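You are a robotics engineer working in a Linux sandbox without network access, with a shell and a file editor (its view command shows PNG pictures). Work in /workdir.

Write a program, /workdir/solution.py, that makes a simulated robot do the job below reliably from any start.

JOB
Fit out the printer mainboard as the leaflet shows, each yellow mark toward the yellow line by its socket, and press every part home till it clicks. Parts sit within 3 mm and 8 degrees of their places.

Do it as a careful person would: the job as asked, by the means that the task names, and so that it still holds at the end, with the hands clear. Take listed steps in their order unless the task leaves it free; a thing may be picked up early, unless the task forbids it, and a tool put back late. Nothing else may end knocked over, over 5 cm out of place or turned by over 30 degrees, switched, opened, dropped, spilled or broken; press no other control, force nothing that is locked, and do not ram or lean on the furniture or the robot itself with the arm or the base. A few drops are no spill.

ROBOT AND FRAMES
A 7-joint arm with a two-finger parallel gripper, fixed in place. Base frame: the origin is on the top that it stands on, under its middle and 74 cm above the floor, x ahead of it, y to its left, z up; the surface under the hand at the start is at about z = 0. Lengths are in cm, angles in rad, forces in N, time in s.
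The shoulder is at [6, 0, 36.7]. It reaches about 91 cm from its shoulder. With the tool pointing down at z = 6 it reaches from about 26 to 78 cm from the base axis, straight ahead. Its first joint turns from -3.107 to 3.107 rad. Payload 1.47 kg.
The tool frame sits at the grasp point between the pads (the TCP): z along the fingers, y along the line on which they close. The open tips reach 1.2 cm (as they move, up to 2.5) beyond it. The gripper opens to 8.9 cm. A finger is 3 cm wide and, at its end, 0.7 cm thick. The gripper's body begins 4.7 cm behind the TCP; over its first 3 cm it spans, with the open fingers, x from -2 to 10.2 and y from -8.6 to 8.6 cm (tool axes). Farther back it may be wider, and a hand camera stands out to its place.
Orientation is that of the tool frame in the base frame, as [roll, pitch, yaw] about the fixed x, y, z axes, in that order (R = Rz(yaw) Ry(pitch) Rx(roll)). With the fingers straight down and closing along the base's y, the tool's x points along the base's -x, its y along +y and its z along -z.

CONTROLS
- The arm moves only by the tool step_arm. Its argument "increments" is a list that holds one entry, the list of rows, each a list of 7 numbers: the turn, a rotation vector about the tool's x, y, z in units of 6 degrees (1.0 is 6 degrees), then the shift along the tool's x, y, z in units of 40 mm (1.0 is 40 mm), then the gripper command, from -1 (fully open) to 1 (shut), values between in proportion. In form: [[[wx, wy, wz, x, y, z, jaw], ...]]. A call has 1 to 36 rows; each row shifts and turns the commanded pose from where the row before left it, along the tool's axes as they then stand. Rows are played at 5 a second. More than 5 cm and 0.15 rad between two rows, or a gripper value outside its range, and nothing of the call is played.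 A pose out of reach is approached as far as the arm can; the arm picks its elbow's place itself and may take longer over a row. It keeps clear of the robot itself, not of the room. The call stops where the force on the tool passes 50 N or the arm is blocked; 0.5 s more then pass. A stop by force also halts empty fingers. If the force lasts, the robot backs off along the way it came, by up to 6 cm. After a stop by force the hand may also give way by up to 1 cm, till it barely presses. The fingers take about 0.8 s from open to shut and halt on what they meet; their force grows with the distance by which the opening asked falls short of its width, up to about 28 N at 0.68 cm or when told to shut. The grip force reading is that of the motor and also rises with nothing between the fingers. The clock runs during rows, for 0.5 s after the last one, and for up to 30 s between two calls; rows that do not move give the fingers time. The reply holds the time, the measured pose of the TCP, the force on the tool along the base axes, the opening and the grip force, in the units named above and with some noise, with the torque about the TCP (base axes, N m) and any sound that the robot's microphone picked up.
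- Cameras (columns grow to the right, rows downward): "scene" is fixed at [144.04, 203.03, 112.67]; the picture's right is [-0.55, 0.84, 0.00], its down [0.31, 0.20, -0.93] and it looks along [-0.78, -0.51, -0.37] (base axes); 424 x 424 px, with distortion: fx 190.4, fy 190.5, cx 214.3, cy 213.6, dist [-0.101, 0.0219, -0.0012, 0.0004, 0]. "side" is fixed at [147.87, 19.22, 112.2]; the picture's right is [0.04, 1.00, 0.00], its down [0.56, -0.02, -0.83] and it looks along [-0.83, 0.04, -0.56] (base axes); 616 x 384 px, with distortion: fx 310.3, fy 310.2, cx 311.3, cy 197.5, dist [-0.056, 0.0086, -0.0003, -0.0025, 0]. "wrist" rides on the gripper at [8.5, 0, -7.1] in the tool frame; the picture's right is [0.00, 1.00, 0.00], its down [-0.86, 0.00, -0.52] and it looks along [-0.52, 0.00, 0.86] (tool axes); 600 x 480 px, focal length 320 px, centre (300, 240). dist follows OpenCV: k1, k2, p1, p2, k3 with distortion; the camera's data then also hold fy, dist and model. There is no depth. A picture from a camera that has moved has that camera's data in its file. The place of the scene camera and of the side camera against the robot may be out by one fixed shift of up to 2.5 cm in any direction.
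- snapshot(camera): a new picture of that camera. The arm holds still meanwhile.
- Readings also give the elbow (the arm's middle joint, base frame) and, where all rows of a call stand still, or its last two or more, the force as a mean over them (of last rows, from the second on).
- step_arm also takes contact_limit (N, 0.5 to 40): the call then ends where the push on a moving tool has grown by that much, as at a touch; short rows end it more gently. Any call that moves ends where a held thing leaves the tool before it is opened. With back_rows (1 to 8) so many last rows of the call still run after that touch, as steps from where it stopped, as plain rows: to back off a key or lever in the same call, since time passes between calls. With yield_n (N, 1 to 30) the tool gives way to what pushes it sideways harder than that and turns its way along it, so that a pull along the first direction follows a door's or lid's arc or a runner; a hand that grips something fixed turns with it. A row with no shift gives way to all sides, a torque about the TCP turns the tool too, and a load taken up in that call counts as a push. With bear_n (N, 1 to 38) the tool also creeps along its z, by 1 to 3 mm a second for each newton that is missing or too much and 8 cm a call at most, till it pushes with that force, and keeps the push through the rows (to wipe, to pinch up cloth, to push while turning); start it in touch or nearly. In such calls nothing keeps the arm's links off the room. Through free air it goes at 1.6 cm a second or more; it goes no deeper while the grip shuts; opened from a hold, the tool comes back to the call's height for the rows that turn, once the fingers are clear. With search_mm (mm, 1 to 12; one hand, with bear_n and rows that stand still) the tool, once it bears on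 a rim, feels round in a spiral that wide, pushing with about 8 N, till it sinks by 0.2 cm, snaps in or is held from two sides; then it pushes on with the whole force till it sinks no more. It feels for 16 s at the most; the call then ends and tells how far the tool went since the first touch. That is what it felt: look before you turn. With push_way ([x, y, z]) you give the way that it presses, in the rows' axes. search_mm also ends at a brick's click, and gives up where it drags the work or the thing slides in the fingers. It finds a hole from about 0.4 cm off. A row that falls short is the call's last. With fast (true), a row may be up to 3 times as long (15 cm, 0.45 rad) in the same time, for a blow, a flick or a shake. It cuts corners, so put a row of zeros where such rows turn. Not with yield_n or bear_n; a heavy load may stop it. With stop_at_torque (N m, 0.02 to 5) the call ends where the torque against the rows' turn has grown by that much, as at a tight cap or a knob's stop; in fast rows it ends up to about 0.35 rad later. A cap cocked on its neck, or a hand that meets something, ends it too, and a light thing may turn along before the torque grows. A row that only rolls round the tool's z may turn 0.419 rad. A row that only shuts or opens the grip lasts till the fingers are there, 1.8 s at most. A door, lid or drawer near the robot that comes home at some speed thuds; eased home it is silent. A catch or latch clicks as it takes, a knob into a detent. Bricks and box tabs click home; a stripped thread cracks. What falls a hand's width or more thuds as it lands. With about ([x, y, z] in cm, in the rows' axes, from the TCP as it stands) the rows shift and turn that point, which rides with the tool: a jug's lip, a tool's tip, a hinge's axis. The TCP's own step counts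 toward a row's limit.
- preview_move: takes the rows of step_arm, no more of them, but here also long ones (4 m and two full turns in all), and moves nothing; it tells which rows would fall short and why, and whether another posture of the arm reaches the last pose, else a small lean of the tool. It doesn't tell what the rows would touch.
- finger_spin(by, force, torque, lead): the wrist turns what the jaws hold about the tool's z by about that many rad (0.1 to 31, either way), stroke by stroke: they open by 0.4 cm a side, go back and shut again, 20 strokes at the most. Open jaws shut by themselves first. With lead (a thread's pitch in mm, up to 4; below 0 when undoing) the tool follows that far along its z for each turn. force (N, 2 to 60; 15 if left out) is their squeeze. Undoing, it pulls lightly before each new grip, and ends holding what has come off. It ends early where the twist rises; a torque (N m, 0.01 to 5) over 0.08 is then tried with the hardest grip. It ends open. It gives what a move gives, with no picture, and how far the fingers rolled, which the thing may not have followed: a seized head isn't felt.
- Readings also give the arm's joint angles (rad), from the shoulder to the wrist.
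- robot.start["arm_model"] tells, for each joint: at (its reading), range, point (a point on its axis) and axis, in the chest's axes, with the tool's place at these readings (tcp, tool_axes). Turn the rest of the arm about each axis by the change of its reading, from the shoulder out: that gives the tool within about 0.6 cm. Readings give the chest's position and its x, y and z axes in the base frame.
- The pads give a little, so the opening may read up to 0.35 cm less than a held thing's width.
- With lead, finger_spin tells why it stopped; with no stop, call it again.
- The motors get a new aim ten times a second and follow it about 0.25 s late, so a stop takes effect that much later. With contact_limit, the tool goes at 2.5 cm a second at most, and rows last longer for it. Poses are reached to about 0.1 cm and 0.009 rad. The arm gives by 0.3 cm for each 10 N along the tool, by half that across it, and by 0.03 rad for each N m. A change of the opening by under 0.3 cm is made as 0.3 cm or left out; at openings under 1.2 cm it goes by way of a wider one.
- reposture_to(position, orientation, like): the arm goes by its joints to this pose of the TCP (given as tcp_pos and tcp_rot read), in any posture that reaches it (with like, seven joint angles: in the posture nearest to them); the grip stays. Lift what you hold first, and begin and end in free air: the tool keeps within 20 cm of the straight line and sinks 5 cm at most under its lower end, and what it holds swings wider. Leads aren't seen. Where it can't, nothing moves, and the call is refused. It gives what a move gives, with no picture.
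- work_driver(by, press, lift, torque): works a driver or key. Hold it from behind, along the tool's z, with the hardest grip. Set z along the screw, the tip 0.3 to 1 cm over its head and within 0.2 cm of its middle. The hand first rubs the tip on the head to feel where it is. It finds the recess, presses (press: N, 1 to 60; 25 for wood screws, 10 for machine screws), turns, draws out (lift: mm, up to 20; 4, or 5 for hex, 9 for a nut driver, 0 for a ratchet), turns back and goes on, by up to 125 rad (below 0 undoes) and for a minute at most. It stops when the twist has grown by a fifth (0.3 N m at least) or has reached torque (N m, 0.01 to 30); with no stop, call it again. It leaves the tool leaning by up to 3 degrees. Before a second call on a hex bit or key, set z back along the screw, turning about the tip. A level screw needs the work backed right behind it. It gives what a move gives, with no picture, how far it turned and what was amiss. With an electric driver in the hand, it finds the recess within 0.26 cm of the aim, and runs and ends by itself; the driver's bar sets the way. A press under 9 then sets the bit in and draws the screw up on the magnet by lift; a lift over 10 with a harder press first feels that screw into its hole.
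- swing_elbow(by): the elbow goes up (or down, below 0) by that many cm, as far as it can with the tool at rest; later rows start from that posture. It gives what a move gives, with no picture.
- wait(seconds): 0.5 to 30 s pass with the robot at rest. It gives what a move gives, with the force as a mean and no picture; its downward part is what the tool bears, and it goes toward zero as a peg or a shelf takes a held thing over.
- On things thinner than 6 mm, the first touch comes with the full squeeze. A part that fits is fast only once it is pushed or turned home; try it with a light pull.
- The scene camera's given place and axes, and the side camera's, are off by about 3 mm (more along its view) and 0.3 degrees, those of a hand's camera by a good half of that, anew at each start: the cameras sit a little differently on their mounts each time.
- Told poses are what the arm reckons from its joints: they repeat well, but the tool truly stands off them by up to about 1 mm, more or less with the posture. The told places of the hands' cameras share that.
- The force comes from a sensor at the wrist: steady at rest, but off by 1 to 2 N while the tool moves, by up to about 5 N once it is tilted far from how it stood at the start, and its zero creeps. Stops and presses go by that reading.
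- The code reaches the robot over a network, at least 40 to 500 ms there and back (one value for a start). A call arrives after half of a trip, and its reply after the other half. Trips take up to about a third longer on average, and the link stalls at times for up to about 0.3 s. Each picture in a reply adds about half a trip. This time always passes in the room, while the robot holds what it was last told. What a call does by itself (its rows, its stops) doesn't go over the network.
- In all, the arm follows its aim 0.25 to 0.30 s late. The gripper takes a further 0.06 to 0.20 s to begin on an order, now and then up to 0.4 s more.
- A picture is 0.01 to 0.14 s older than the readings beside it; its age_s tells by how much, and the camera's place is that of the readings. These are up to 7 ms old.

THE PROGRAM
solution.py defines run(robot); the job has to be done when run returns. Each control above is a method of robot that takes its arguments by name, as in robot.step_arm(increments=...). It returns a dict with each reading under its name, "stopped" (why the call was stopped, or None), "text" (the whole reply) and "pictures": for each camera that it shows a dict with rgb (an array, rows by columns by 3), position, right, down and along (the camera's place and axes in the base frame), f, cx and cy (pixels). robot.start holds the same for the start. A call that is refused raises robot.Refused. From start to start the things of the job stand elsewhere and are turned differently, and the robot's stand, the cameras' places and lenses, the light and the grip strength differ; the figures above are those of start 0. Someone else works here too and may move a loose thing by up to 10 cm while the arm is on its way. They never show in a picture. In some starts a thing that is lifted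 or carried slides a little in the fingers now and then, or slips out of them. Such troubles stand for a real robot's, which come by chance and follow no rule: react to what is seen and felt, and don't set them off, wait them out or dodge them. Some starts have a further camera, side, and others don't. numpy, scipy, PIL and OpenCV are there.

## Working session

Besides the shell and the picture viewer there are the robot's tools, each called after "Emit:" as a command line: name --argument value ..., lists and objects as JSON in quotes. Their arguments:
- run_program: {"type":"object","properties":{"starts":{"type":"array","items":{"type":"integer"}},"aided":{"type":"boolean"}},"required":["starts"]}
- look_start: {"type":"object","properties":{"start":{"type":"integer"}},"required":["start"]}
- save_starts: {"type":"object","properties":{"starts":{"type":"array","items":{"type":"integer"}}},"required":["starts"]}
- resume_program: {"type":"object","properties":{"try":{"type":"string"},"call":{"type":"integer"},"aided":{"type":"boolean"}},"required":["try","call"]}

Start 0 reads:
clock: 0.0
tcp_pos: [30.18, -27.93, 27.48]
tcp_rot: [-3.142, 0.0, -3.142]
contact_force: [0.0, 0.0, 0.0]
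moment: [0.0, 0.0, 0.0]
opening: 8.88
grip_force: 0.0
joint angles: [-0.962, -0.272, 0.101, 2.48, 0.033, 0.932, 2.257]
elbow: [4.79, 2.62, 66.3]
chest position: [-0.01, 0.02, 36.7]
chest axes: [[1.0, 0.0004, 0.0], [-0.0004, 1.0, 0.0], [0.0, 0.0, 1.0]]
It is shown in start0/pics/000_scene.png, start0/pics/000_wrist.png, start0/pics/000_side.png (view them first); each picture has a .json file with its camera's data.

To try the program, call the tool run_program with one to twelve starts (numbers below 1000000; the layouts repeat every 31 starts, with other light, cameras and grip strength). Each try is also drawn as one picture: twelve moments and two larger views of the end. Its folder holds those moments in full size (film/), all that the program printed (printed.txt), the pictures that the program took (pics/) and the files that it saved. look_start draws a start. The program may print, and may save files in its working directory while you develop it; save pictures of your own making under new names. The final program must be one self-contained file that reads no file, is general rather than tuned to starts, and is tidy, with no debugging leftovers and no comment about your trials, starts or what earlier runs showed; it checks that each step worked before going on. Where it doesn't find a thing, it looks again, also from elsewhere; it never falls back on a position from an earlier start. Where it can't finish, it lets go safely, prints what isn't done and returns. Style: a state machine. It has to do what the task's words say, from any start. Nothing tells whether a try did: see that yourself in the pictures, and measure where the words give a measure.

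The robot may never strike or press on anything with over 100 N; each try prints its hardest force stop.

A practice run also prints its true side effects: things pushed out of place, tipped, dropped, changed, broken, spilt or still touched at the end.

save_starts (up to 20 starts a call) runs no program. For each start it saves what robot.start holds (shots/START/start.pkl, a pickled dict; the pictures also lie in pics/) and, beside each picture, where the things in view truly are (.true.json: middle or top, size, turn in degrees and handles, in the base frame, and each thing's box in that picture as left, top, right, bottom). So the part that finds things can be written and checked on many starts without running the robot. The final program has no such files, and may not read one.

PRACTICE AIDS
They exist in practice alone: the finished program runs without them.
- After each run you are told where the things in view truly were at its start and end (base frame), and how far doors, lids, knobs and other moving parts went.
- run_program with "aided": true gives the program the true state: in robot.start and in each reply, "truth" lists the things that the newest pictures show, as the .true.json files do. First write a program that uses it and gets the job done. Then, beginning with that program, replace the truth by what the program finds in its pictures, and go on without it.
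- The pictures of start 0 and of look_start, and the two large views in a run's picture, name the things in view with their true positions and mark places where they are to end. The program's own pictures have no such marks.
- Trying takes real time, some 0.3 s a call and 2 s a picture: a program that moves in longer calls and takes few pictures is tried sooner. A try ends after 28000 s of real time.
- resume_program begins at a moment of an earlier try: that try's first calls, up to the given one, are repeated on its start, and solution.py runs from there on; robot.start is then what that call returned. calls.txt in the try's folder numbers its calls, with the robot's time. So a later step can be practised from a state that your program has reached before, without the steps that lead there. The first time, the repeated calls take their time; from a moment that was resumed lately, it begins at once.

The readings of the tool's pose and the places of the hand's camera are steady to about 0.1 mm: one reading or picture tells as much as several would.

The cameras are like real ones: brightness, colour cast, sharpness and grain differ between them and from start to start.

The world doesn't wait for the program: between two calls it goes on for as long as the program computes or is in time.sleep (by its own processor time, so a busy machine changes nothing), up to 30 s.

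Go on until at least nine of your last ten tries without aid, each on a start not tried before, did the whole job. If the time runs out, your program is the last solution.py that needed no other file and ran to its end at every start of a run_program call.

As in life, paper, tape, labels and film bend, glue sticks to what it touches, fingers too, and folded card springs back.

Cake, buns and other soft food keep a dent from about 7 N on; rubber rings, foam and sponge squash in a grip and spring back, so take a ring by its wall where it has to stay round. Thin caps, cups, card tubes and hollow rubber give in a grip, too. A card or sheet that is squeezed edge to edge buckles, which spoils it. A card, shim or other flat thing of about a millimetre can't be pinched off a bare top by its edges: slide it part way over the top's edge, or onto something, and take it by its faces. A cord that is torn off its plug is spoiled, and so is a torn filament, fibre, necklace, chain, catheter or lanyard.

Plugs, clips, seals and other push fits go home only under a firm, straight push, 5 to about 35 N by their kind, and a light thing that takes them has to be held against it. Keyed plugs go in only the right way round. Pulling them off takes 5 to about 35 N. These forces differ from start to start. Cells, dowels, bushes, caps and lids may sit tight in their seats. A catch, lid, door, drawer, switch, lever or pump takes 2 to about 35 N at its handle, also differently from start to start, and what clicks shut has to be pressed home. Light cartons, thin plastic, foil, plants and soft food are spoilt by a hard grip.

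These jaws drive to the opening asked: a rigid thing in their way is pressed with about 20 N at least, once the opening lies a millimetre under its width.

```bash
cd /workdir; ls -laR . | head -50; cat start0/pics/*.json
```

```text
.:
total 16
drwxr-xr-x  4 agent agent 4096 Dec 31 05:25 .
drwxr-xr-x 22 root  root  4096 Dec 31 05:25 ..
drwxr-xr-x  2 agent agent 4096 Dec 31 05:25 pics
drwxr-xr-x  3 agent agent 4096 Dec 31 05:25 start0

./pics:
total 8
drwxr-xr-x 2 agent agent 4096 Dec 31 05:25 .
drwxr-xr-x 4 agent agent 4096 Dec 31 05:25 ..

./start0:
total 12
drwxr-xr-x 3 agent agent 4096 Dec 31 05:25 .
drwxr-xr-x 4 agent agent 4096 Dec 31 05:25 ..
drwxr-xr-x 2 agent agent 4096 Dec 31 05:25 pics

./start0/pics:
total 1008
drwxr-xr-x 2 agent agent   4096 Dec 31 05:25 .
drwxr-xr-x 3 agent agent   4096 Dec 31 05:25 ..
-rw-r--r-- 1 agent agent    276 Jan  1  1970 000_scene.json
-rw-r--r-- 1 agent agent 227419 Jan  1  1970 000_scene.png
-rw-r--r-- 1 agent agent    274 Jan  1  1970 000_side.json
-rw-r--r-- 1 agent agent 395832 Jan  1  1970 000_side.png
-rw-r--r-- 1 agent agent    193 Jan  1  1970 000_wrist.json
-rw-r--r-- 1 agent agent 382221 Jan  1  1970 000_wrist.png
{"position": [144.04, 203.03, 112.67], "right": [-0.5463, 0.8376, 0.0], "down": [0.3106, 0.2026, -0.9287], "along": [-0.7778, -0.5074, -0.3709], "f": 190.4, "cx": 214.3, "cy": 213.6, "fy": 190.5, "dist": [-0.101, 0.0219, -0.0012, 0.0004, 0], "model": "radial", "age_s": 0.032}{"position": [147.87, 19.22, 112.2], "right": [0.0431, 0.9991, 0.0], "down": [0.5582, -0.0241, -0.8294], "along": [-0.8286, 0.0357, -0.5587], "f": 310.3, "cx": 311.3, "cy": 197.5, "fy": 310.2, "dist": [-0.056, 0.0086, -0.0003, -0.0025, 0], "model": "radial", "age_s": 0.018}{"position": [21.58, -28.0, 34.49], "right": [0.0012, 1.0, 0.0002],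 "down": [0.8561, -0.0012, 0.5168], "along": [0.5168, -0.0005, -0.8561], "f": 320.5, "cx": 300.0, "cy": 240.0, "age_s": 0.027}
```

View /workdir/start0/pics/000_scene.png

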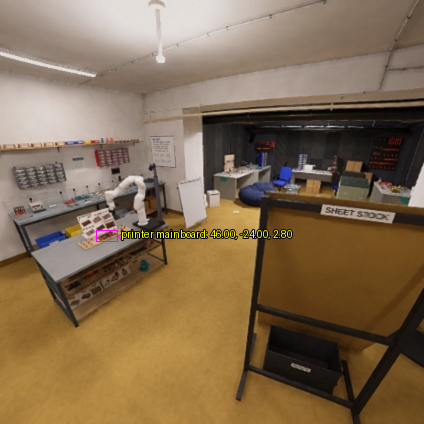

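View /workdir/start0/pics/000_wrist.png

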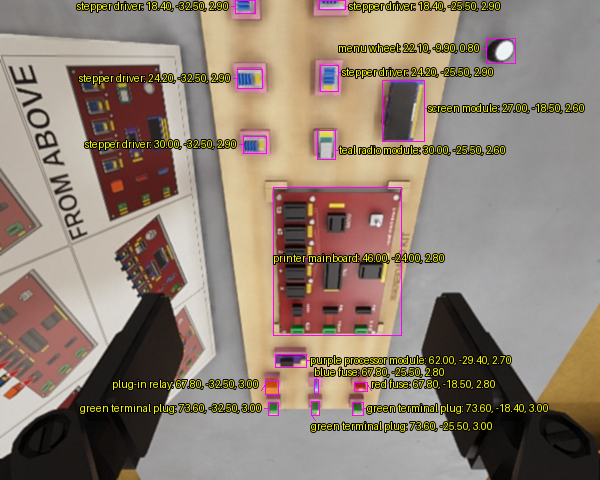

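View /workdir/start0/pics/000_side.png

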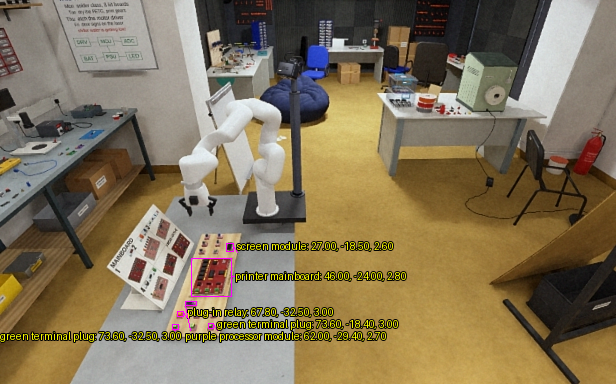

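Emit:
save_starts --starts '[0,1,2,3,4,5,6,7,8,9,10,11,12,13,14,15,16,17,18,19]'

```text
shots/0: start.pkl, pics/000_scene.true.json, pics/000_wrist.true.json, pics/000_side.true.json
shots/1: start.pkl, pics/000_scene.true.json, pics/000_wrist.true.json, pics/000_side.true.json
shots/2: start.pkl, pics/000_scene.true.json, pics/000_wrist.true.json, pics/000_side.true.json
shots/3: start.pkl, pics/000_scene.true.json, pics/000_wrist.true.json, pics/000_side.true.json
shots/4: start.pkl, pics/000_scene.true.json, pics/000_wrist.true.json, pics/000_side.true.json
shots/5: start.pkl, pics/000_scene.true.json, pics/000_wrist.true.json, pics/000_side.true.json
shots/6: start.pkl, pics/000_scene.true.json, pics/000_wrist.true.json, pics/000_side.true.json
shots/7: start.pkl, pics/000_scene.true.json, pics/000_wrist.true.json, pics/000_side.true.json
shots/8: start.pkl, pics/000_scene.true.json, pics/000_wrist.true.json, pics/000_side.true.json
shots/9: start.pkl, pics/000_scene.true.json, pics/000_wrist.true.json, pics/000_side.true.json
shots/10: start.pkl, pics/000_scene.true.json, pics/000_wrist.true.json, pics/000_side.true.json
shots/11: start.pkl, pics/000_scene.true.json, pics/000_wrist.true.json, pics/000_side.true.json
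shots/12: start.pkl, pics/000_scene.true.json, pics/000_wrist.true.json, pics/000_side.true.json
shots/13: start.pkl, pics/000_scene.true.json, pics/000_wrist.true.json, pics/000_side.true.json
shots/14: start.pkl, pics/000_scene.true.json, pics/000_wrist.true.json, pics/000_side.true.json
shots/15: start.pkl, pics/000_scene.true.json, pics/000_wrist.true.json, pics/000_side.true.json
shots/16: start.pkl, pics/000_scene.true.json, pics/000_wrist.true.json, pics/000_side.true.json
shots/17: start.pkl, pics/000_scene.true.json, pics/000_wrist.true.json, pics/000_side.true.json
shots/18: start.pkl, pics/000_scene.true.json, pics/000_wrist.true.json, pics/000_side.true.json
shots/19: start.pkl, pics/000_scene.true.json, pics/000_wrist.true.json, pics/000_side.true.json
```

```bash
cd /workdir; ls -R shots | head -40; cat shots/0/pics/*wrist*.true.json; nproc; free -g; python3 -c "import cv2,scipy,numpy,sys;print(cv2.__version__,scipy.__version__,numpy.__version__,sys.version)"; pip list 2>/dev/null
```

```text
shots:
0
1
10
11
12
13
14
15
16
17
18
19
2
3
4
5
6
7
8
9

shots/0:
pics
start.pkl

shots/0/pics:
000_scene.json
000_scene.png
000_scene.true.json
000_side.json
000_side.png
000_side.true.json
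000_wrist.json
000_wrist.png
000_wrist.true.json

shots/1:
pics
start.pkl
{"time_s": 0.0, "things": [{"name": "stepper driver", "centre": [30.0, -32.5, 2.9], "size": [1.5, 2.0, 2.2], "yaw": -180.0, "tilt": 0, "foot_top_z": [1.8, 4.0], "box": [243, 136, 266, 153]}, {"name": "stepper driver", "centre": [24.2, -32.5, 2.9], "size": [1.5, 2.0, 2.2], "yaw": -180.0, "tilt": 0, "foot_top_z": [1.8, 4.0], "box": [237, 69, 262, 88]}, {"name": "stepper driver", "centre": [18.4, -32.5, 2.9], "size": [1.5, 2.0, 2.2], "yaw": -90.0, "tilt": 0, "foot_top_z": [1.8, 4.0], "box": [235, 0, 255, 13]}, {"name": "stepper driver", "centre": [24.2, -25.5, 2.9], "size": [1.5, 2.0, 2.2], "yaw": 90.0, "tilt": 0, "foot_top_z": [1.8, 4.0], "box": [320, 65, 338, 91]}, {"name": "stepper driver", "centre": [18.4, -25.5, 2.9], "size": [1.5, 2.0, 2.2], "yaw": -180.0, "tilt": 0, "foot_top_z": [1.8, 4.0], "box": [319, 0, 345, 9]}, {"name": "plug-in relay", "centre": [67.8, -32.5, 3.0], "size": [1.6, 1.9, 2.1], "yaw": -180.0, "tilt": 0, "foot_top_z": [1.9, 4.0], "box": [265, 380, 278, 394]}, {"name": "red fuse", "centre": [67.8, -18.5, 2.8], "size": [0.6, 1.9, 1.9], "yaw": -180.0, "tilt": 0, "foot_top_z": [1.9, 3.8], "box": [354, 382, 367, 391]}, {"name": "blue fuse", "centre": [67.8, -25.5, 2.8], "size": [0.6, 1.9, 1.9], "yaw": -90.0, "tilt": 0, "foot_top_z": [1.9, 3.8], "box": [314, 379, 318, 393]}, {"name": "purple processor module", "centre": [62.0, -29.4, 2.7], "size": [4.7, 1.8, 1.8], "yaw": -90.0, "tilt": 0, "foot_top_z": [1.8, 3.6], "box": [275, 354, 306, 367]}, {"name": "teal radio module", "centre": [30.0, -25.5, 2.6], "size": [2.8, 1.6, 1.6], "yaw": -180.0, "tilt": 0, "foot_top_z": [1.8, 3.4], "box": [317, 130, 335, 159]}, {"name": "green terminal plug", "centre": [73.6, -32.5, 3.0], "size": [1.2,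 1.5, 2.2], "yaw": -180.0, "tilt": 0, "foot_top_z": [1.9, 4.1], "box": [268, 402, 278, 415]}, {"name": "green terminal plug", "centre": [73.6, -25.5, 3.0], "size": [1.2, 1.5, 2.2], "yaw": -90.0, "tilt": 0, "foot_top_z": [1.9, 4.1], "box": [311, 401, 319, 415]}, {"name": "green terminal plug", "centre": [73.6, -18.4, 3.0], "size": [1.2, 1.5, 2.2], "yaw": -180.0, "tilt": 0, "foot_top_z": [1.9, 4.1], "box": [352, 402, 363, 415]}, {"name": "screen module", "centre": [27.0, -18.5, 2.6], "size": [5.4, 3.0, 1.6], "yaw": -180.0, "tilt": 0, "foot_top_z": [1.8, 3.4], "box": [382, 80, 424, 141]}, {"name": "menu wheel", "centre": [22.1, -9.9, 0.8], "size": [1.8, 1.8, 1.5], "yaw": 53.0, "tilt": 0, "foot_top_z": [0.0, 1.5], "box": [486, 38, 515, 63]}, {"name": "printer mainboard", "centre": [46.0, -24.0, 2.8], "size": [22.0, 14.0, 2.8], "yaw": -180.0, "tilt": 0, "foot_top_z": [1.4, 4.2], "box": [273, 187, 401, 335]}]}2
               total        used        free      shared  buff/cache   available
Mem:               3           0           3           0           0           3
Swap:              0           0           0
4.12.0 1.16.1 2.3.5 3.13.15 (main, Aug  5 2026, 12:25:43) [GCC 15.3.0]
```

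Emit:
save_starts --starts '[20,21,22,23,24,25,26,27,28,29,30]'

```text
shots/20: start.pkl, pics/000_scene.true.json, pics/000_wrist.true.json, pics/000_side.true.json
shots/21: start.pkl, pics/000_scene.true.json, pics/000_wrist.true.json, pics/000_side.true.json
shots/22: start.pkl, pics/000_scene.true.json, pics/000_wrist.true.json, pics/000_side.true.json
shots/23: start.pkl, pics/000_scene.true.json, pics/000_wrist.true.json, pics/000_side.true.json
shots/24: start.pkl, pics/000_scene.true.json, pics/000_wrist.true.json, pics/000_side.true.json
shots/25: start.pkl, pics/000_scene.true.json, pics/000_wrist.true.json, pics/000_side.true.json
shots/26: start.pkl, pics/000_scene.true.json, pics/000_wrist.true.json, pics/000_side.true.json
shots/27: start.pkl, pics/000_scene.true.json, pics/000_wrist.true.json, pics/000_side.true.json
shots/28: start.pkl, pics/000_scene.true.json, pics/000_wrist.true.json, pics/000_side.true.json
shots/29: start.pkl, pics/000_scene.true.json, pics/000_wrist.true.json, pics/000_side.true.json
shots/30: start.pkl, pics/000_scene.true.json, pics/000_wrist.true.json, pics/000_side.true.json
```

```bash
cd /workdir; cat > /tmp/a.py <<'E'
import pickle, json, numpy as np, cv2
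d=pickle.load(open('shots/0/start.pkl','rb'))
for k,v in d.items():
    if k=='pictures':
        for c,p in v.items(): print(c,{a:(b if a!='rgb' else b.shape) for a,b in p.items()})
    else: print(k,repr(v))
ims=[]
for s in range(31):
    d=pickle.load(open(f'shots/{s}/start.pkl','rb'))
    print(s,d['tcp_pos'],d['tcp_rot'],list(d['pictures']), d['pictures']['wrist']['f'], d['pictures']['wrist']['rgb'].shape)
    th={}
    for c in d['pictures']:
        for t in json.load(open(f'shots/{s}/pics/000_{c}.true.json'))['things']:
            th[(t['name'],tuple(t['centre']))]=t
    if s<4:
      for t in sorted(th.values(),key=lambda t:t['name']): print('    ',t['name'],t['centre'],t['size'],t['yaw'],t['foot_top_z'])
    else:
      print('    ',[(t['name'],t['centre'],t['yaw']) for t in th.values() if 'mainboard' in t['name']], len(th), sorted(set(t['name'] for t in th.values())))
    ims.append(d['pictures']['wrist']['rgb'][:,:,::-1])
for k in range(5):
    g=ims[k*6:k*6+6]
    cv2.imwrite(f'/tmp/m{k}.png',np.vstack([np.hstack(g[:3]),np.hstack(g[3:])]))
E
python3 /tmp/a.py
```

```text
stopped None
text 'clock: 0.0\ntcp_pos: [30.18, -27.93, 27.48]\ntcp_rot: [-3.142, 0.0, -3.142]\ncontact_force: [0.0, 0.0, 0.0]\nmoment: [0.0, 0.0, 0.0]\nopening: 8.88\ngrip_force: 0.0\njoint angles: [-0.962, -0.272, 0.101, 2.48, 0.033, 0.932, 2.257]\nelbow: [4.79, 2.62, 66.3]\nchest position: [-0.01, 0.02, 36.7]\nchest axes: [[1.0, 0.0004, 0.0], [-0.0004, 1.0, 0.0], [0.0, 0.0, 1.0]]'
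clock 0.0
tcp_pos [30.18, -27.93, 27.48]
tcp_rot [-3.142, 0.0, -3.142]
contact_force [0.0, 0.0, 0.0]
moment [0.0, 0.0, 0.0]
opening 8.88
grip_force 0.0
joint angles [-0.962, -0.272, 0.101, 2.48, 0.033, 0.932, 2.257]
elbow [4.79, 2.62, 66.3]
chest position [-0.01, 0.02, 36.7]
chest axes [[1.0, 0.0004, 0.0], [-0.0004, 1.0, 0.0], [0.0, 0.0, 1.0]]
scene {'position': array([144.04, 203.03, 112.67]), 'right': array([-0.5463,  0.8376,  0.    ]), 'down': array([ 0.3106,  0.2026, -0.9287]), 'along': array([-0.7778, -0.5074, -0.3709]), 'f': 190.4, 'cx': 214.3, 'cy': 213.6, 'fy': 190.5, 'dist': array([-0.101 ,  0.0219, -0.0012,  0.0004,  0.    ]), 'model': 'radial', 'age_s': 0.032, 'rgb': (424, 424, 3)}
wrist {'position': array([ 21.58, -28.  ,  34.49]), 'right': array([1.2e-03, 1.0e+00, 2.0e-04]), 'down': array([ 0.8561, -0.0012,  0.5168]), 'along': array([ 5.168e-01, -5.000e-04, -8.561e-01]), 'f': 320.5, 'cx': 300.0, 'cy': 240.0, 'age_s': 0.027, 'rgb': (480, 600, 3)}
side {'position': array([147.87,  19.22, 112.2 ]), 'right': array([0.0431, 0.9991, 0.    ]), 'down': array([ 0.5582, -0.0241, -0.8294]), 'along': array([-0.8286,  0.0357, -0.5587]), 'f': 310.3, 'cx': 311.3, 'cy': 197.5, 'fy': 310.2, 'dist': array([-0.056 ,  0.0086, -0.0003, -0.0025,  0.    ]), 'model': 'radial', 'age_s': 0.018, 'rgb': (384, 616, 3)}
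arm_model {'at': [-0.96237, -0.27245, 0.10071, 2.47994, 0.03316, 0.93288, 2.25671], 'range': [[-3.05433, 3.05433], [-2.02458, 2.05949], [-3.05433, 3.05433], [-0.05236, 3.15905], [-3.05433, 3.05433], [-1.65806, 3.10669], [-3.05433, 3.05433]], 'point': [[6.0, 0.0, 0.0], [6.0, 0.0, 0.0], [1.49, 6.47, 28.22], [4.8, 2.64, 29.63], [25.34, -22.06, 15.46], [25.34, -22.06, 15.46], [30.15, -27.95, 5.76]], 'axis': [[0.0, 0.0, 1.0], [0.8205, 0.5716, 0.0], [-0.1538, 0.2207, 0.9631], [0.761, 0.6482, -0.027], [0.5086, -0.6219, -0.5954], [0.774, 0.6332, -0.0003], [-0.0002, -0.0003, -1.0]], 'slides': [False, False, False, False, False, False, False], 'tcp': [30.15, -27.96, -9.22], 'tool_axes': [[-1.0, 0.0002, 0.0002], [0.0002, 1.0, -0.0003], [-0.0002, -0.0003, -1.0]]}
0 [30.18, -27.93, 27.48] [-3.142, 0.0, -3.142] ['scene', 'wrist', 'side'] 320.5 (480, 600, 3)
     blue fuse [67.8, -25.5, 2.8] [0.6, 1.9, 1.9] -90.0 [1.9, 3.8]
     green terminal plug [73.6, -32.5, 3.0] [1.2, 1.5, 2.2] -180.0 [1.9, 4.1]
     green terminal plug [73.6, -25.5, 3.0] [1.2, 1.5, 2.2] -90.0 [1.9, 4.1]
     green terminal plug [73.6, -18.4, 3.0] [1.2, 1.5, 2.2] -180.0 [1.9, 4.1]
     menu wheel [22.1, -9.9, 0.8] [1.8, 1.8, 1.5] 53.0 [0.0, 1.5]
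     plug-in relay [67.8, -32.5, 3.0] [1.6, 1.9, 2.1] -180.0 [1.9, 4.0]
     printer mainboard [46.0, -24.0, 2.8] [22.0, 14.0, 2.8] -180.0 [1.4, 4.2]
     purple processor module [62.0, -29.4, 2.7] [4.7, 1.8, 1.8] -90.0 [1.8, 3.6]
     red fuse [67.8, -18.5, 2.8] [0.6, 1.9, 1.9] -180.0 [1.9, 3.8]
     screen module [27.0, -18.5, 2.6] [5.4, 3.0, 1.6] -180.0 [1.8, 3.4]
     stepper driver [30.0, -32.5, 2.9] [1.5, 2.0, 2.2] -180.0 [1.8, 4.0]
     stepper driver [24.2, -32.5, 2.9] [1.5, 2.0, 2.2] -180.0 [1.8, 4.0]
     stepper driver [18.4, -32.5, 2.9] [1.5, 2.0, 2.2] -90.0 [1.8, 4.0]
     stepper driver [24.2, -25.5, 2.9] [1.5, 2.0, 2.2] 90.0 [1.8, 4.0]
     stepper driver [18.4, -25.5, 2.9] [1.5, 2.0, 2.2] -180.0 [1.8, 4.0]
     teal radio module [30.0, -25.5, 2.6] [2.8, 1.6, 1.6] -180.0 [1.8, 3.4]
1 [45.34, 9.28, 34.01] [-3.141, 0.0, -3.141] ['scene', 'wrist', 'side'] 320.5 (480, 600, 3)
     blue fuse [67.8, -30.5, 2.8] [0.6, 1.9, 1.9] -90.0 [1.9, 3.8]
     green terminal plug [73.6, -37.5, 3.0] [1.2, 1.5, 2.2] -180.0 [1.9, 4.1]
     green terminal plug [73.6, -30.5, 3.0] [1.2, 1.5, 2.2] -90.0 [1.9, 4.1]
     green terminal plug [73.6, -23.4, 3.0] [1.2, 1.5, 2.2] -180.0 [1.9, 4.1]
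     plug-in relay [67.8, -37.5, 3.0] [1.6, 1.9, 2.1] -180.0 [1.9, 4.0]
     purple processor module [62.0, -34.4, 2.7] [4.7, 1.8, 1.8] -90.0 [1.8, 3.6]
     red fuse [67.8, -23.5, 2.8] [0.6, 1.9, 1.9] -180.0 [1.9, 3.8]
     screen module [27.0, -23.5, 2.6] [5.4, 3.0, 1.6] -180.0 [1.8, 3.4]
2 [39.85, -32.69, 25.95] [-3.141, -0.002, 3.141] ['scene', 'wrist', 'side'] 320.5 (480, 600, 3)
     blue fuse [67.8, -30.5, 2.8] [0.6, 1.9, 1.9] -90.0 [1.9, 3.8]
     gift tray [46.0, -28.0, -17.5] [24.4, 34.4, 3.0] -180.0 [-19.0, -16.0]
     green terminal plug [73.6, -37.5, 3.0] [1.2, 1.5, 2.2] -180.0 [1.9, 4.1]
     green terminal plug [73.6, -30.5, 3.0] [1.2, 1.5, 2.2] -90.0 [1.9, 4.1]
     green terminal plug [73.6, -23.4, 3.0] [1.2, 1.5, 2.2] -180.0 [1.9, 4.1]
     mainboard kit board [46.0, -30.5, 1.3] [62.0, 22.0, 2.5] -180.0 [0.0, 2.5]
     mainboard leaflet [49.5, -55.3, 13.3] [42.0, 19.3, 26.5] -180.0 [0.0, 26.5]
     plug-in relay [67.8, -37.5, 3.0] [1.6, 1.9, 2.1] -180.0 [1.9, 4.0]
     printer mainboard [46.0, -29.0, 2.8] [22.0, 14.0, 2.8] -180.0 [1.4, 4.2]
     purple processor module [62.0, -34.4, 2.7] [4.7, 1.8, 1.8] -90.0 [1.8, 3.6]
     red fuse [67.8, -23.5, 2.8] [0.6, 1.9, 1.9] -180.0 [1.9, 3.8]
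     screen module [27.0, -23.5, 2.6] [5.4, 3.0, 1.6] -180.0 [1.8, 3.4]
     stepper driver [30.0, -37.5, 2.9] [1.5, 2.0, 2.2] -180.0 [1.8, 4.0]
     teal radio module [30.0, -30.5, 2.6] [2.8, 1.6, 1.6] -180.0 [1.8, 3.4]
3 [11.23, -37.2, 31.36] [-3.14, 0.0, 3.141] ['scene', 'wrist', 'side'] 320.5 (480, 600, 3)
     blue fuse [62.8, -30.5, 2.8] [0.6, 1.9, 1.9] -90.0 [1.9, 3.8]
     green terminal plug [68.6, -37.5, 3.0] [1.2, 1.5, 2.2] -180.0 [1.9, 4.1]
     green terminal plug [68.6, -30.5, 3.0] [1.2, 1.5, 2.2] -90.0 [1.9, 4.1]
     green terminal plug [68.6, -23.4, 3.0] [1.2, 1.5, 2.2] -180.0 [1.9, 4.1]
     mainboard leaflet [33.7, -53.4, 13.3] [42.0, 19.3, 26.5] 179.0 [0.0, 26.5]
     menu wheel [16.7, -15.9, 0.8] [1.8, 1.8, 1.5] 170.0 [0.0, 1.5]
     plug-in relay [62.8, -37.5, 3.0] [1.6, 1.9, 2.1] -180.0 [1.9, 4.0]
     purple processor module [57.0, -34.4, 2.7] [4.7, 1.8, 1.8] -90.0 [1.8, 3.6]
     red fuse [62.8, -23.5, 2.8] [0.6, 1.9, 1.9] -180.0 [1.9, 3.8]
     screen module [22.0, -23.5, 2.6] [5.4, 3.0, 1.6] -180.0 [1.8, 3.4]
     stepper driver [25.0, -37.5, 2.9] [1.5, 2.0, 2.2] -180.0 [1.8, 4.0]
     stepper driver [19.2, -37.5, 2.9] [1.5, 2.0, 2.2] -180.0 [1.8, 4.0]
     stepper driver [13.4, -37.5, 2.9] [1.5, 2.0, 2.2] -90.0 [1.8, 4.0]
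     stepper driver [19.2, -30.5, 2.9] [1.5, 2.0, 2.2] 90.0 [1.8, 4.0]
     stepper driver [13.4, -30.5, 2.9] [1.5, 2.0, 2.2] -180.0 [1.8, 4.0]
     teal radio module [25.0, -30.5, 2.6] [2.8, 1.6, 1.6] -180.0 [1.8, 3.4]
4 [7.38, -34.94, 25.47] [-3.14, 0.0, -3.14] ['scene', 'wrist', 'side'] 320.5 (480, 600, 3)
     [('mainboard leaflet', [31.5, -55.1, 13.3], 179.0), ('printer mainboard', [41.0, -29.0, 2.8], -180.0)] 16 ['blue fuse', 'green terminal plug', 'mainboard leaflet', 'menu wheel', 'plug-in relay', 'printer mainboard', 'purple processor module', 'red fuse', 'screen module', 'stepper driver', 'teal radio module']
5 [23.76, 44.48, 32.02] [-3.142, 0.0, 3.14] ['scene', 'wrist', 'side'] 320.5 (480, 600, 3)
     [('printer mainboard', [31.0, 44.0, 2.8], 90.0)] 16 ['blue fuse', 'green terminal plug', 'menu wheel', 'plug-in relay', 'printer mainboard', 'purple processor module', 'red fuse', 'screen module', 'stepper driver', 'teal radio module']
6 [46.07, -26.32, 25.9] [-3.142, 0.0, 3.142] ['scene', 'wrist', 'side'] 320.5 (480, 600, 3)
     [('printer mainboard', [44.0, -31.0, 2.8], 0.0), ('mainboard kit board', [44.0, -29.5, 1.3], 0.0), ('mainboard leaflet', [46.9, -4.8, 13.3], 2.0)] 12 ['gift tray', 'mainboard kit board', 'mainboard leaflet', 'menu wheel', 'printer mainboard', 'screen module', 'stepper driver', 'teal radio module']
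7 [32.84, -25.49, 26.25] [3.141, 0.002, 3.14] ['scene', 'wrist', 'side'] 320.5 (480, 600, 3)
     [('printer mainboard', [46.0, -24.0, 2.8], -180.0), ('mainboard kit board', [46.0, -25.5, 1.3], -180.0), ('mainboard leaflet', [40.4, -50.1, 13.3], 179.0)] 16 ['blue fuse', 'green terminal plug', 'mainboard kit board', 'mainboard leaflet', 'menu wheel', 'plug-in relay', 'printer mainboard', 'purple processor module', 'red fuse', 'screen module', 'stepper driver', 'teal radio module']
8 [45.86, 6.06, 35.22] [3.142, 0.0, -3.142] ['scene', 'wrist', 'side'] 320.5 (480, 600, 3)
     [] 8 ['blue fuse', 'green terminal plug', 'plug-in relay', 'purple processor module', 'red fuse', 'screen module']
9 [50.1, -18.52, 27.59] [3.142, 0.0, -3.142] ['scene', 'wrist', 'side'] 320.5 (480, 600, 3)
     [('printer mainboard', [53.0, 9.2, 2.8], 45.0), ('mainboard kit board', [52.0, 10.3, 1.3], 45.0)] 6 ['mainboard kit board', 'menu wheel', 'printer mainboard', 'purple processor module', 'red fuse', 'screen module']
10 [42.9, -17.3, 31.61] [3.142, 0.0, 3.141] ['scene', 'wrist', 'side'] 320.5 (480, 600, 3)
     [('mainboard leaflet', [46.2, -5.8, 13.3], 0.0), ('printer mainboard', [44.0, -31.0, 2.8], 0.0), ('mainboard kit board', [44.0, -29.5, 1.3], 0.0)] 11 ['mainboard kit board', 'mainboard leaflet', 'menu wheel', 'printer mainboard', 'screen module', 'stepper driver', 'teal radio module']
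11 [10.34, -48.06, 30.91] [3.142, 0.0, 3.141] ['scene', 'wrist', 'side'] 320.5 (480, 600, 3)
     [] 15 ['blue fuse', 'green terminal plug', 'menu wheel', 'plug-in relay', 'purple processor module', 'red fuse', 'screen module', 'stepper driver', 'teal radio module']
12 [34.15, 12.76, 30.32] [-3.14, 0.0, 3.14] ['scene', 'wrist', 'side'] 320.5 (480, 600, 3)
     [('mainboard leaflet', [34.2, 26.5, 13.3], 45.0), ('printer mainboard', [53.0, 9.2, 2.8], 45.0)] 16 ['blue fuse', 'green terminal plug', 'mainboard leaflet', 'menu wheel', 'plug-in relay', 'printer mainboard', 'purple processor module', 'red fuse', 'screen module', 'stepper driver', 'teal radio module']
13 [46.2, -3.96, 29.45] [-3.141, 0.002, -3.142] ['scene', 'wrist', 'side'] 320.5 (480, 600, 3)
     [('printer mainboard', [41.0, -19.0, 2.8], -180.0), ('mainboard kit board', [41.0, -20.5, 1.3], -180.0)] 9 ['blue fuse', 'green terminal plug', 'mainboard kit board', 'plug-in relay', 'printer mainboard', 'purple processor module', 'red fuse']
14 [20.85, -40.49, 25.44] [-3.141, 0.0, 3.14] ['scene', 'wrist', 'side'] 320.5 (480, 600, 3)
     [('printer mainboard', [46.0, -29.0, 2.8], -180.0)] 16 ['blue fuse', 'green terminal plug', 'menu wheel', 'plug-in relay', 'printer mainboard', 'purple processor module', 'red fuse', 'screen module', 'stepper driver', 'teal radio module']
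15 [45.17, -1.23, 33.63] [-3.141, 0.002, -3.142] ['scene', 'wrist', 'side'] 320.5 (480, 600, 3)
     [('printer mainboard', [36.0, -24.0, 2.8], -180.0), ('mainboard kit board', [36.0, -25.5, 1.3], -180.0)] 9 ['blue fuse', 'green terminal plug', 'mainboard kit board', 'plug-in relay', 'printer mainboard', 'purple processor module', 'red fuse']
16 [43.08, -16.91, 30.86] [3.141, 0.0, 3.141] ['scene', 'wrist', 'side'] 320.5 (480, 600, 3)
     [('printer mainboard', [41.0, -24.0, 2.8], -180.0), ('mainboard kit board', [41.0, -25.5, 1.3], -180.0), ('mainboard leaflet', [36.1, -49.6, 13.3], -177.0)] 10 ['blue fuse', 'green terminal plug', 'mainboard kit board', 'mainboard leaflet', 'plug-in relay', 'printer mainboard', 'purple processor module', 'red fuse']
17 [17.9, -47.32, 29.72] [-3.14, 0.0, -3.138] ['scene', 'wrist', 'side'] 320.5 (480, 600, 3)
     [('mainboard leaflet', [39.4, -48.1, 13.3], 180.0), ('printer mainboard', [41.0, -24.0, 2.8], -180.0), ('mainboard kit board', [41.0, -25.5, 1.3], -180.0)] 15 ['blue fuse', 'green terminal plug', 'mainboard kit board', 'mainboard leaflet', 'plug-in relay', 'printer mainboard', 'purple processor module', 'screen module', 'stepper driver', 'teal radio module']
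18 [52.12, -11.68, 26.11] [3.141, 0.002, -3.14] ['scene', 'wrist', 'side'] 320.5 (480, 600, 3)
     [('printer mainboard', [53.0, 9.2, 2.8], 45.0), ('mainboard kit board', [52.0, 10.3, 1.3], 45.0)] 6 ['mainboard kit board', 'menu wheel', 'printer mainboard', 'red fuse', 'screen module', 'teal radio module']
19 [47.72, 23.94, 25.72] [-3.141, 0.0, -3.14] ['scene', 'wrist', 'side'] 320.5 (480, 600, 3)
     [('mainboard leaflet', [30.4, 22.5, 13.3], 43.0), ('printer mainboard', [53.0, 9.2, 2.8], 45.0), ('mainboard kit board', [52.0, 10.3, 1.3], 45.0)] 12 ['mainboard kit board', 'mainboard leaflet', 'menu wheel', 'printer mainboard', 'purple processor module', 'screen module', 'stepper driver', 'teal radio module']
20 [16.35, -32.02, 27.08] [-3.142, -0.002, -3.14] ['scene', 'wrist', 'side'] 320.5 (480, 600, 3)
     [('mainboard leaflet', [45.6, -45.1, 13.3], -175.0)] 16 ['blue fuse', 'green terminal plug', 'mainboard leaflet', 'menu wheel', 'plug-in relay', 'purple processor module', 'red fuse', 'screen module', 'stepper driver', 'teal radio module']
21 [40.39, -29.04, 32.1] [-3.141, 0.0, -3.141] ['scene', 'wrist', 'side'] 320.5 (480, 600, 3)
     [('printer mainboard', [41.0, -29.0, 2.8], -180.0), ('mainboard kit board', [41.0, -30.5, 1.3], -180.0), ('mainboard leaflet', [42.8, -52.9, 13.3], 179.0)] 10 ['blue fuse', 'green terminal plug', 'mainboard kit board', 'mainboard leaflet', 'plug-in relay', 'printer mainboard', 'purple processor module', 'red fuse']
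22 [17.48, -35.46, 32.99] [3.142, 0.0, -3.142] ['scene', 'wrist', 'side'] 320.5 (480, 600, 3)
     [('mainboard leaflet', [33.2, -53.9, 13.3], -179.0)] 16 ['blue fuse', 'green terminal plug', 'mainboard leaflet', 'menu wheel', 'plug-in relay', 'purple processor module', 'red fuse', 'screen module', 'stepper driver', 'teal radio module']
23 [27.41, -39.04, 34.15] [-3.142, 0.0, -3.142] ['scene', 'wrist', 'side'] 320.5 (480, 600, 3)
     [('mainboard leaflet', [43.4, -49.4, 13.3], -179.0)] 16 ['blue fuse', 'green terminal plug', 'mainboard leaflet', 'menu wheel', 'plug-in relay', 'purple processor module', 'red fuse', 'screen module', 'stepper driver', 'teal radio module']
24 [39.58, 16.51, 34.23] [3.14, 0.0, 3.14] ['scene', 'wrist', 'side'] 320.5 (480, 600, 3)
     [('printer mainboard', [31.0, 44.0, 2.8], 90.0), ('mainboard kit board', [29.5, 44.0, 1.3], 90.0)] 7 ['blue fuse', 'green terminal plug', 'mainboard kit board', 'printer mainboard', 'purple processor module', 'red fuse']
25 [33.37, 31.8, 35.09] [-3.141, 0.0, -3.14] ['scene', 'wrist', 'side'] 320.5 (480, 600, 3)
     [('mainboard leaflet', [33.7, 26.6, 13.3], 40.0), ('printer mainboard', [53.0, 9.2, 2.8], 45.0), ('mainboard kit board', [52.0, 10.3, 1.3], 45.0)] 14 ['blue fuse', 'mainboard kit board', 'mainboard leaflet', 'menu wheel', 'plug-in relay', 'printer mainboard', 'purple processor module', 'screen module', 'stepper driver', 'teal radio module']
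26 [20.63, -41.59, 34.26] [3.142, 0.002, -3.14] ['scene', 'wrist', 'side'] 320.5 (480, 600, 3)
     [('mainboard leaflet', [49.2, -54.6, 13.3], 175.0)] 16 ['blue fuse', 'green terminal plug', 'mainboard leaflet', 'menu wheel', 'plug-in relay', 'purple processor module', 'red fuse', 'screen module', 'stepper driver', 'teal radio module']
27 [35.15, -29.88, 34.16] [3.142, 0.0, 3.138] ['scene', 'wrist', 'side'] 320.5 (480, 600, 3)
     [('printer mainboard', [44.0, -31.0, 2.8], 0.0), ('mainboard kit board', [44.0, -29.5, 1.3], 0.0), ('mainboard leaflet', [48.1, -5.8, 13.3], -1.0)] 12 ['mainboard kit board', 'mainboard leaflet', 'menu wheel', 'printer mainboard', 'purple processor module', 'screen module', 'stepper driver', 'teal radio module']
28 [25.62, -37.51, 32.59] [-3.14, 0.002, -3.14] ['scene', 'wrist', 'side'] 320.5 (480, 600, 3)
     [('mainboard leaflet', [46.4, -49.8, 13.3], -177.0), ('printer mainboard', [36.0, -24.0, 2.8], -180.0), ('mainboard kit board', [36.0, -25.5, 1.3], -180.0)] 16 ['blue fuse', 'green terminal plug', 'mainboard kit board', 'mainboard leaflet', 'menu wheel', 'plug-in relay', 'printer mainboard', 'purple processor module', 'red fuse', 'screen module', 'stepper driver', 'teal radio module']
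29 [39.9, 13.91, 36.22] [3.14, 0.0, 3.142] ['scene', 'wrist', 'side'] 320.5 (480, 600, 3)
     [('mainboard leaflet', [33.5, 26.3, 13.3], 40.0)] 16 ['blue fuse', 'green terminal plug', 'mainboard leaflet', 'menu wheel', 'plug-in relay', 'purple processor module', 'red fuse', 'screen module', 'stepper driver', 'teal radio module']
30 [26.3, -35.53, 30.1] [-3.14, 0.0, -3.14] ['scene', 'wrist', 'side'] 320.5 (480, 600, 3)
     [('mainboard leaflet', [41.4, -52.9, 13.3], -180.0), ('printer mainboard', [41.0, -29.0, 2.8], -180.0), ('mainboard kit board', [41.0, -30.5, 1.3], -180.0)] 16 ['blue fuse', 'green terminal plug', 'mainboard kit board', 'mainboard leaflet', 'plug-in relay', 'printer mainboard', 'purple processor module', 'red fuse', 'screen module', 'stepper driver', 'teal radio module']
```

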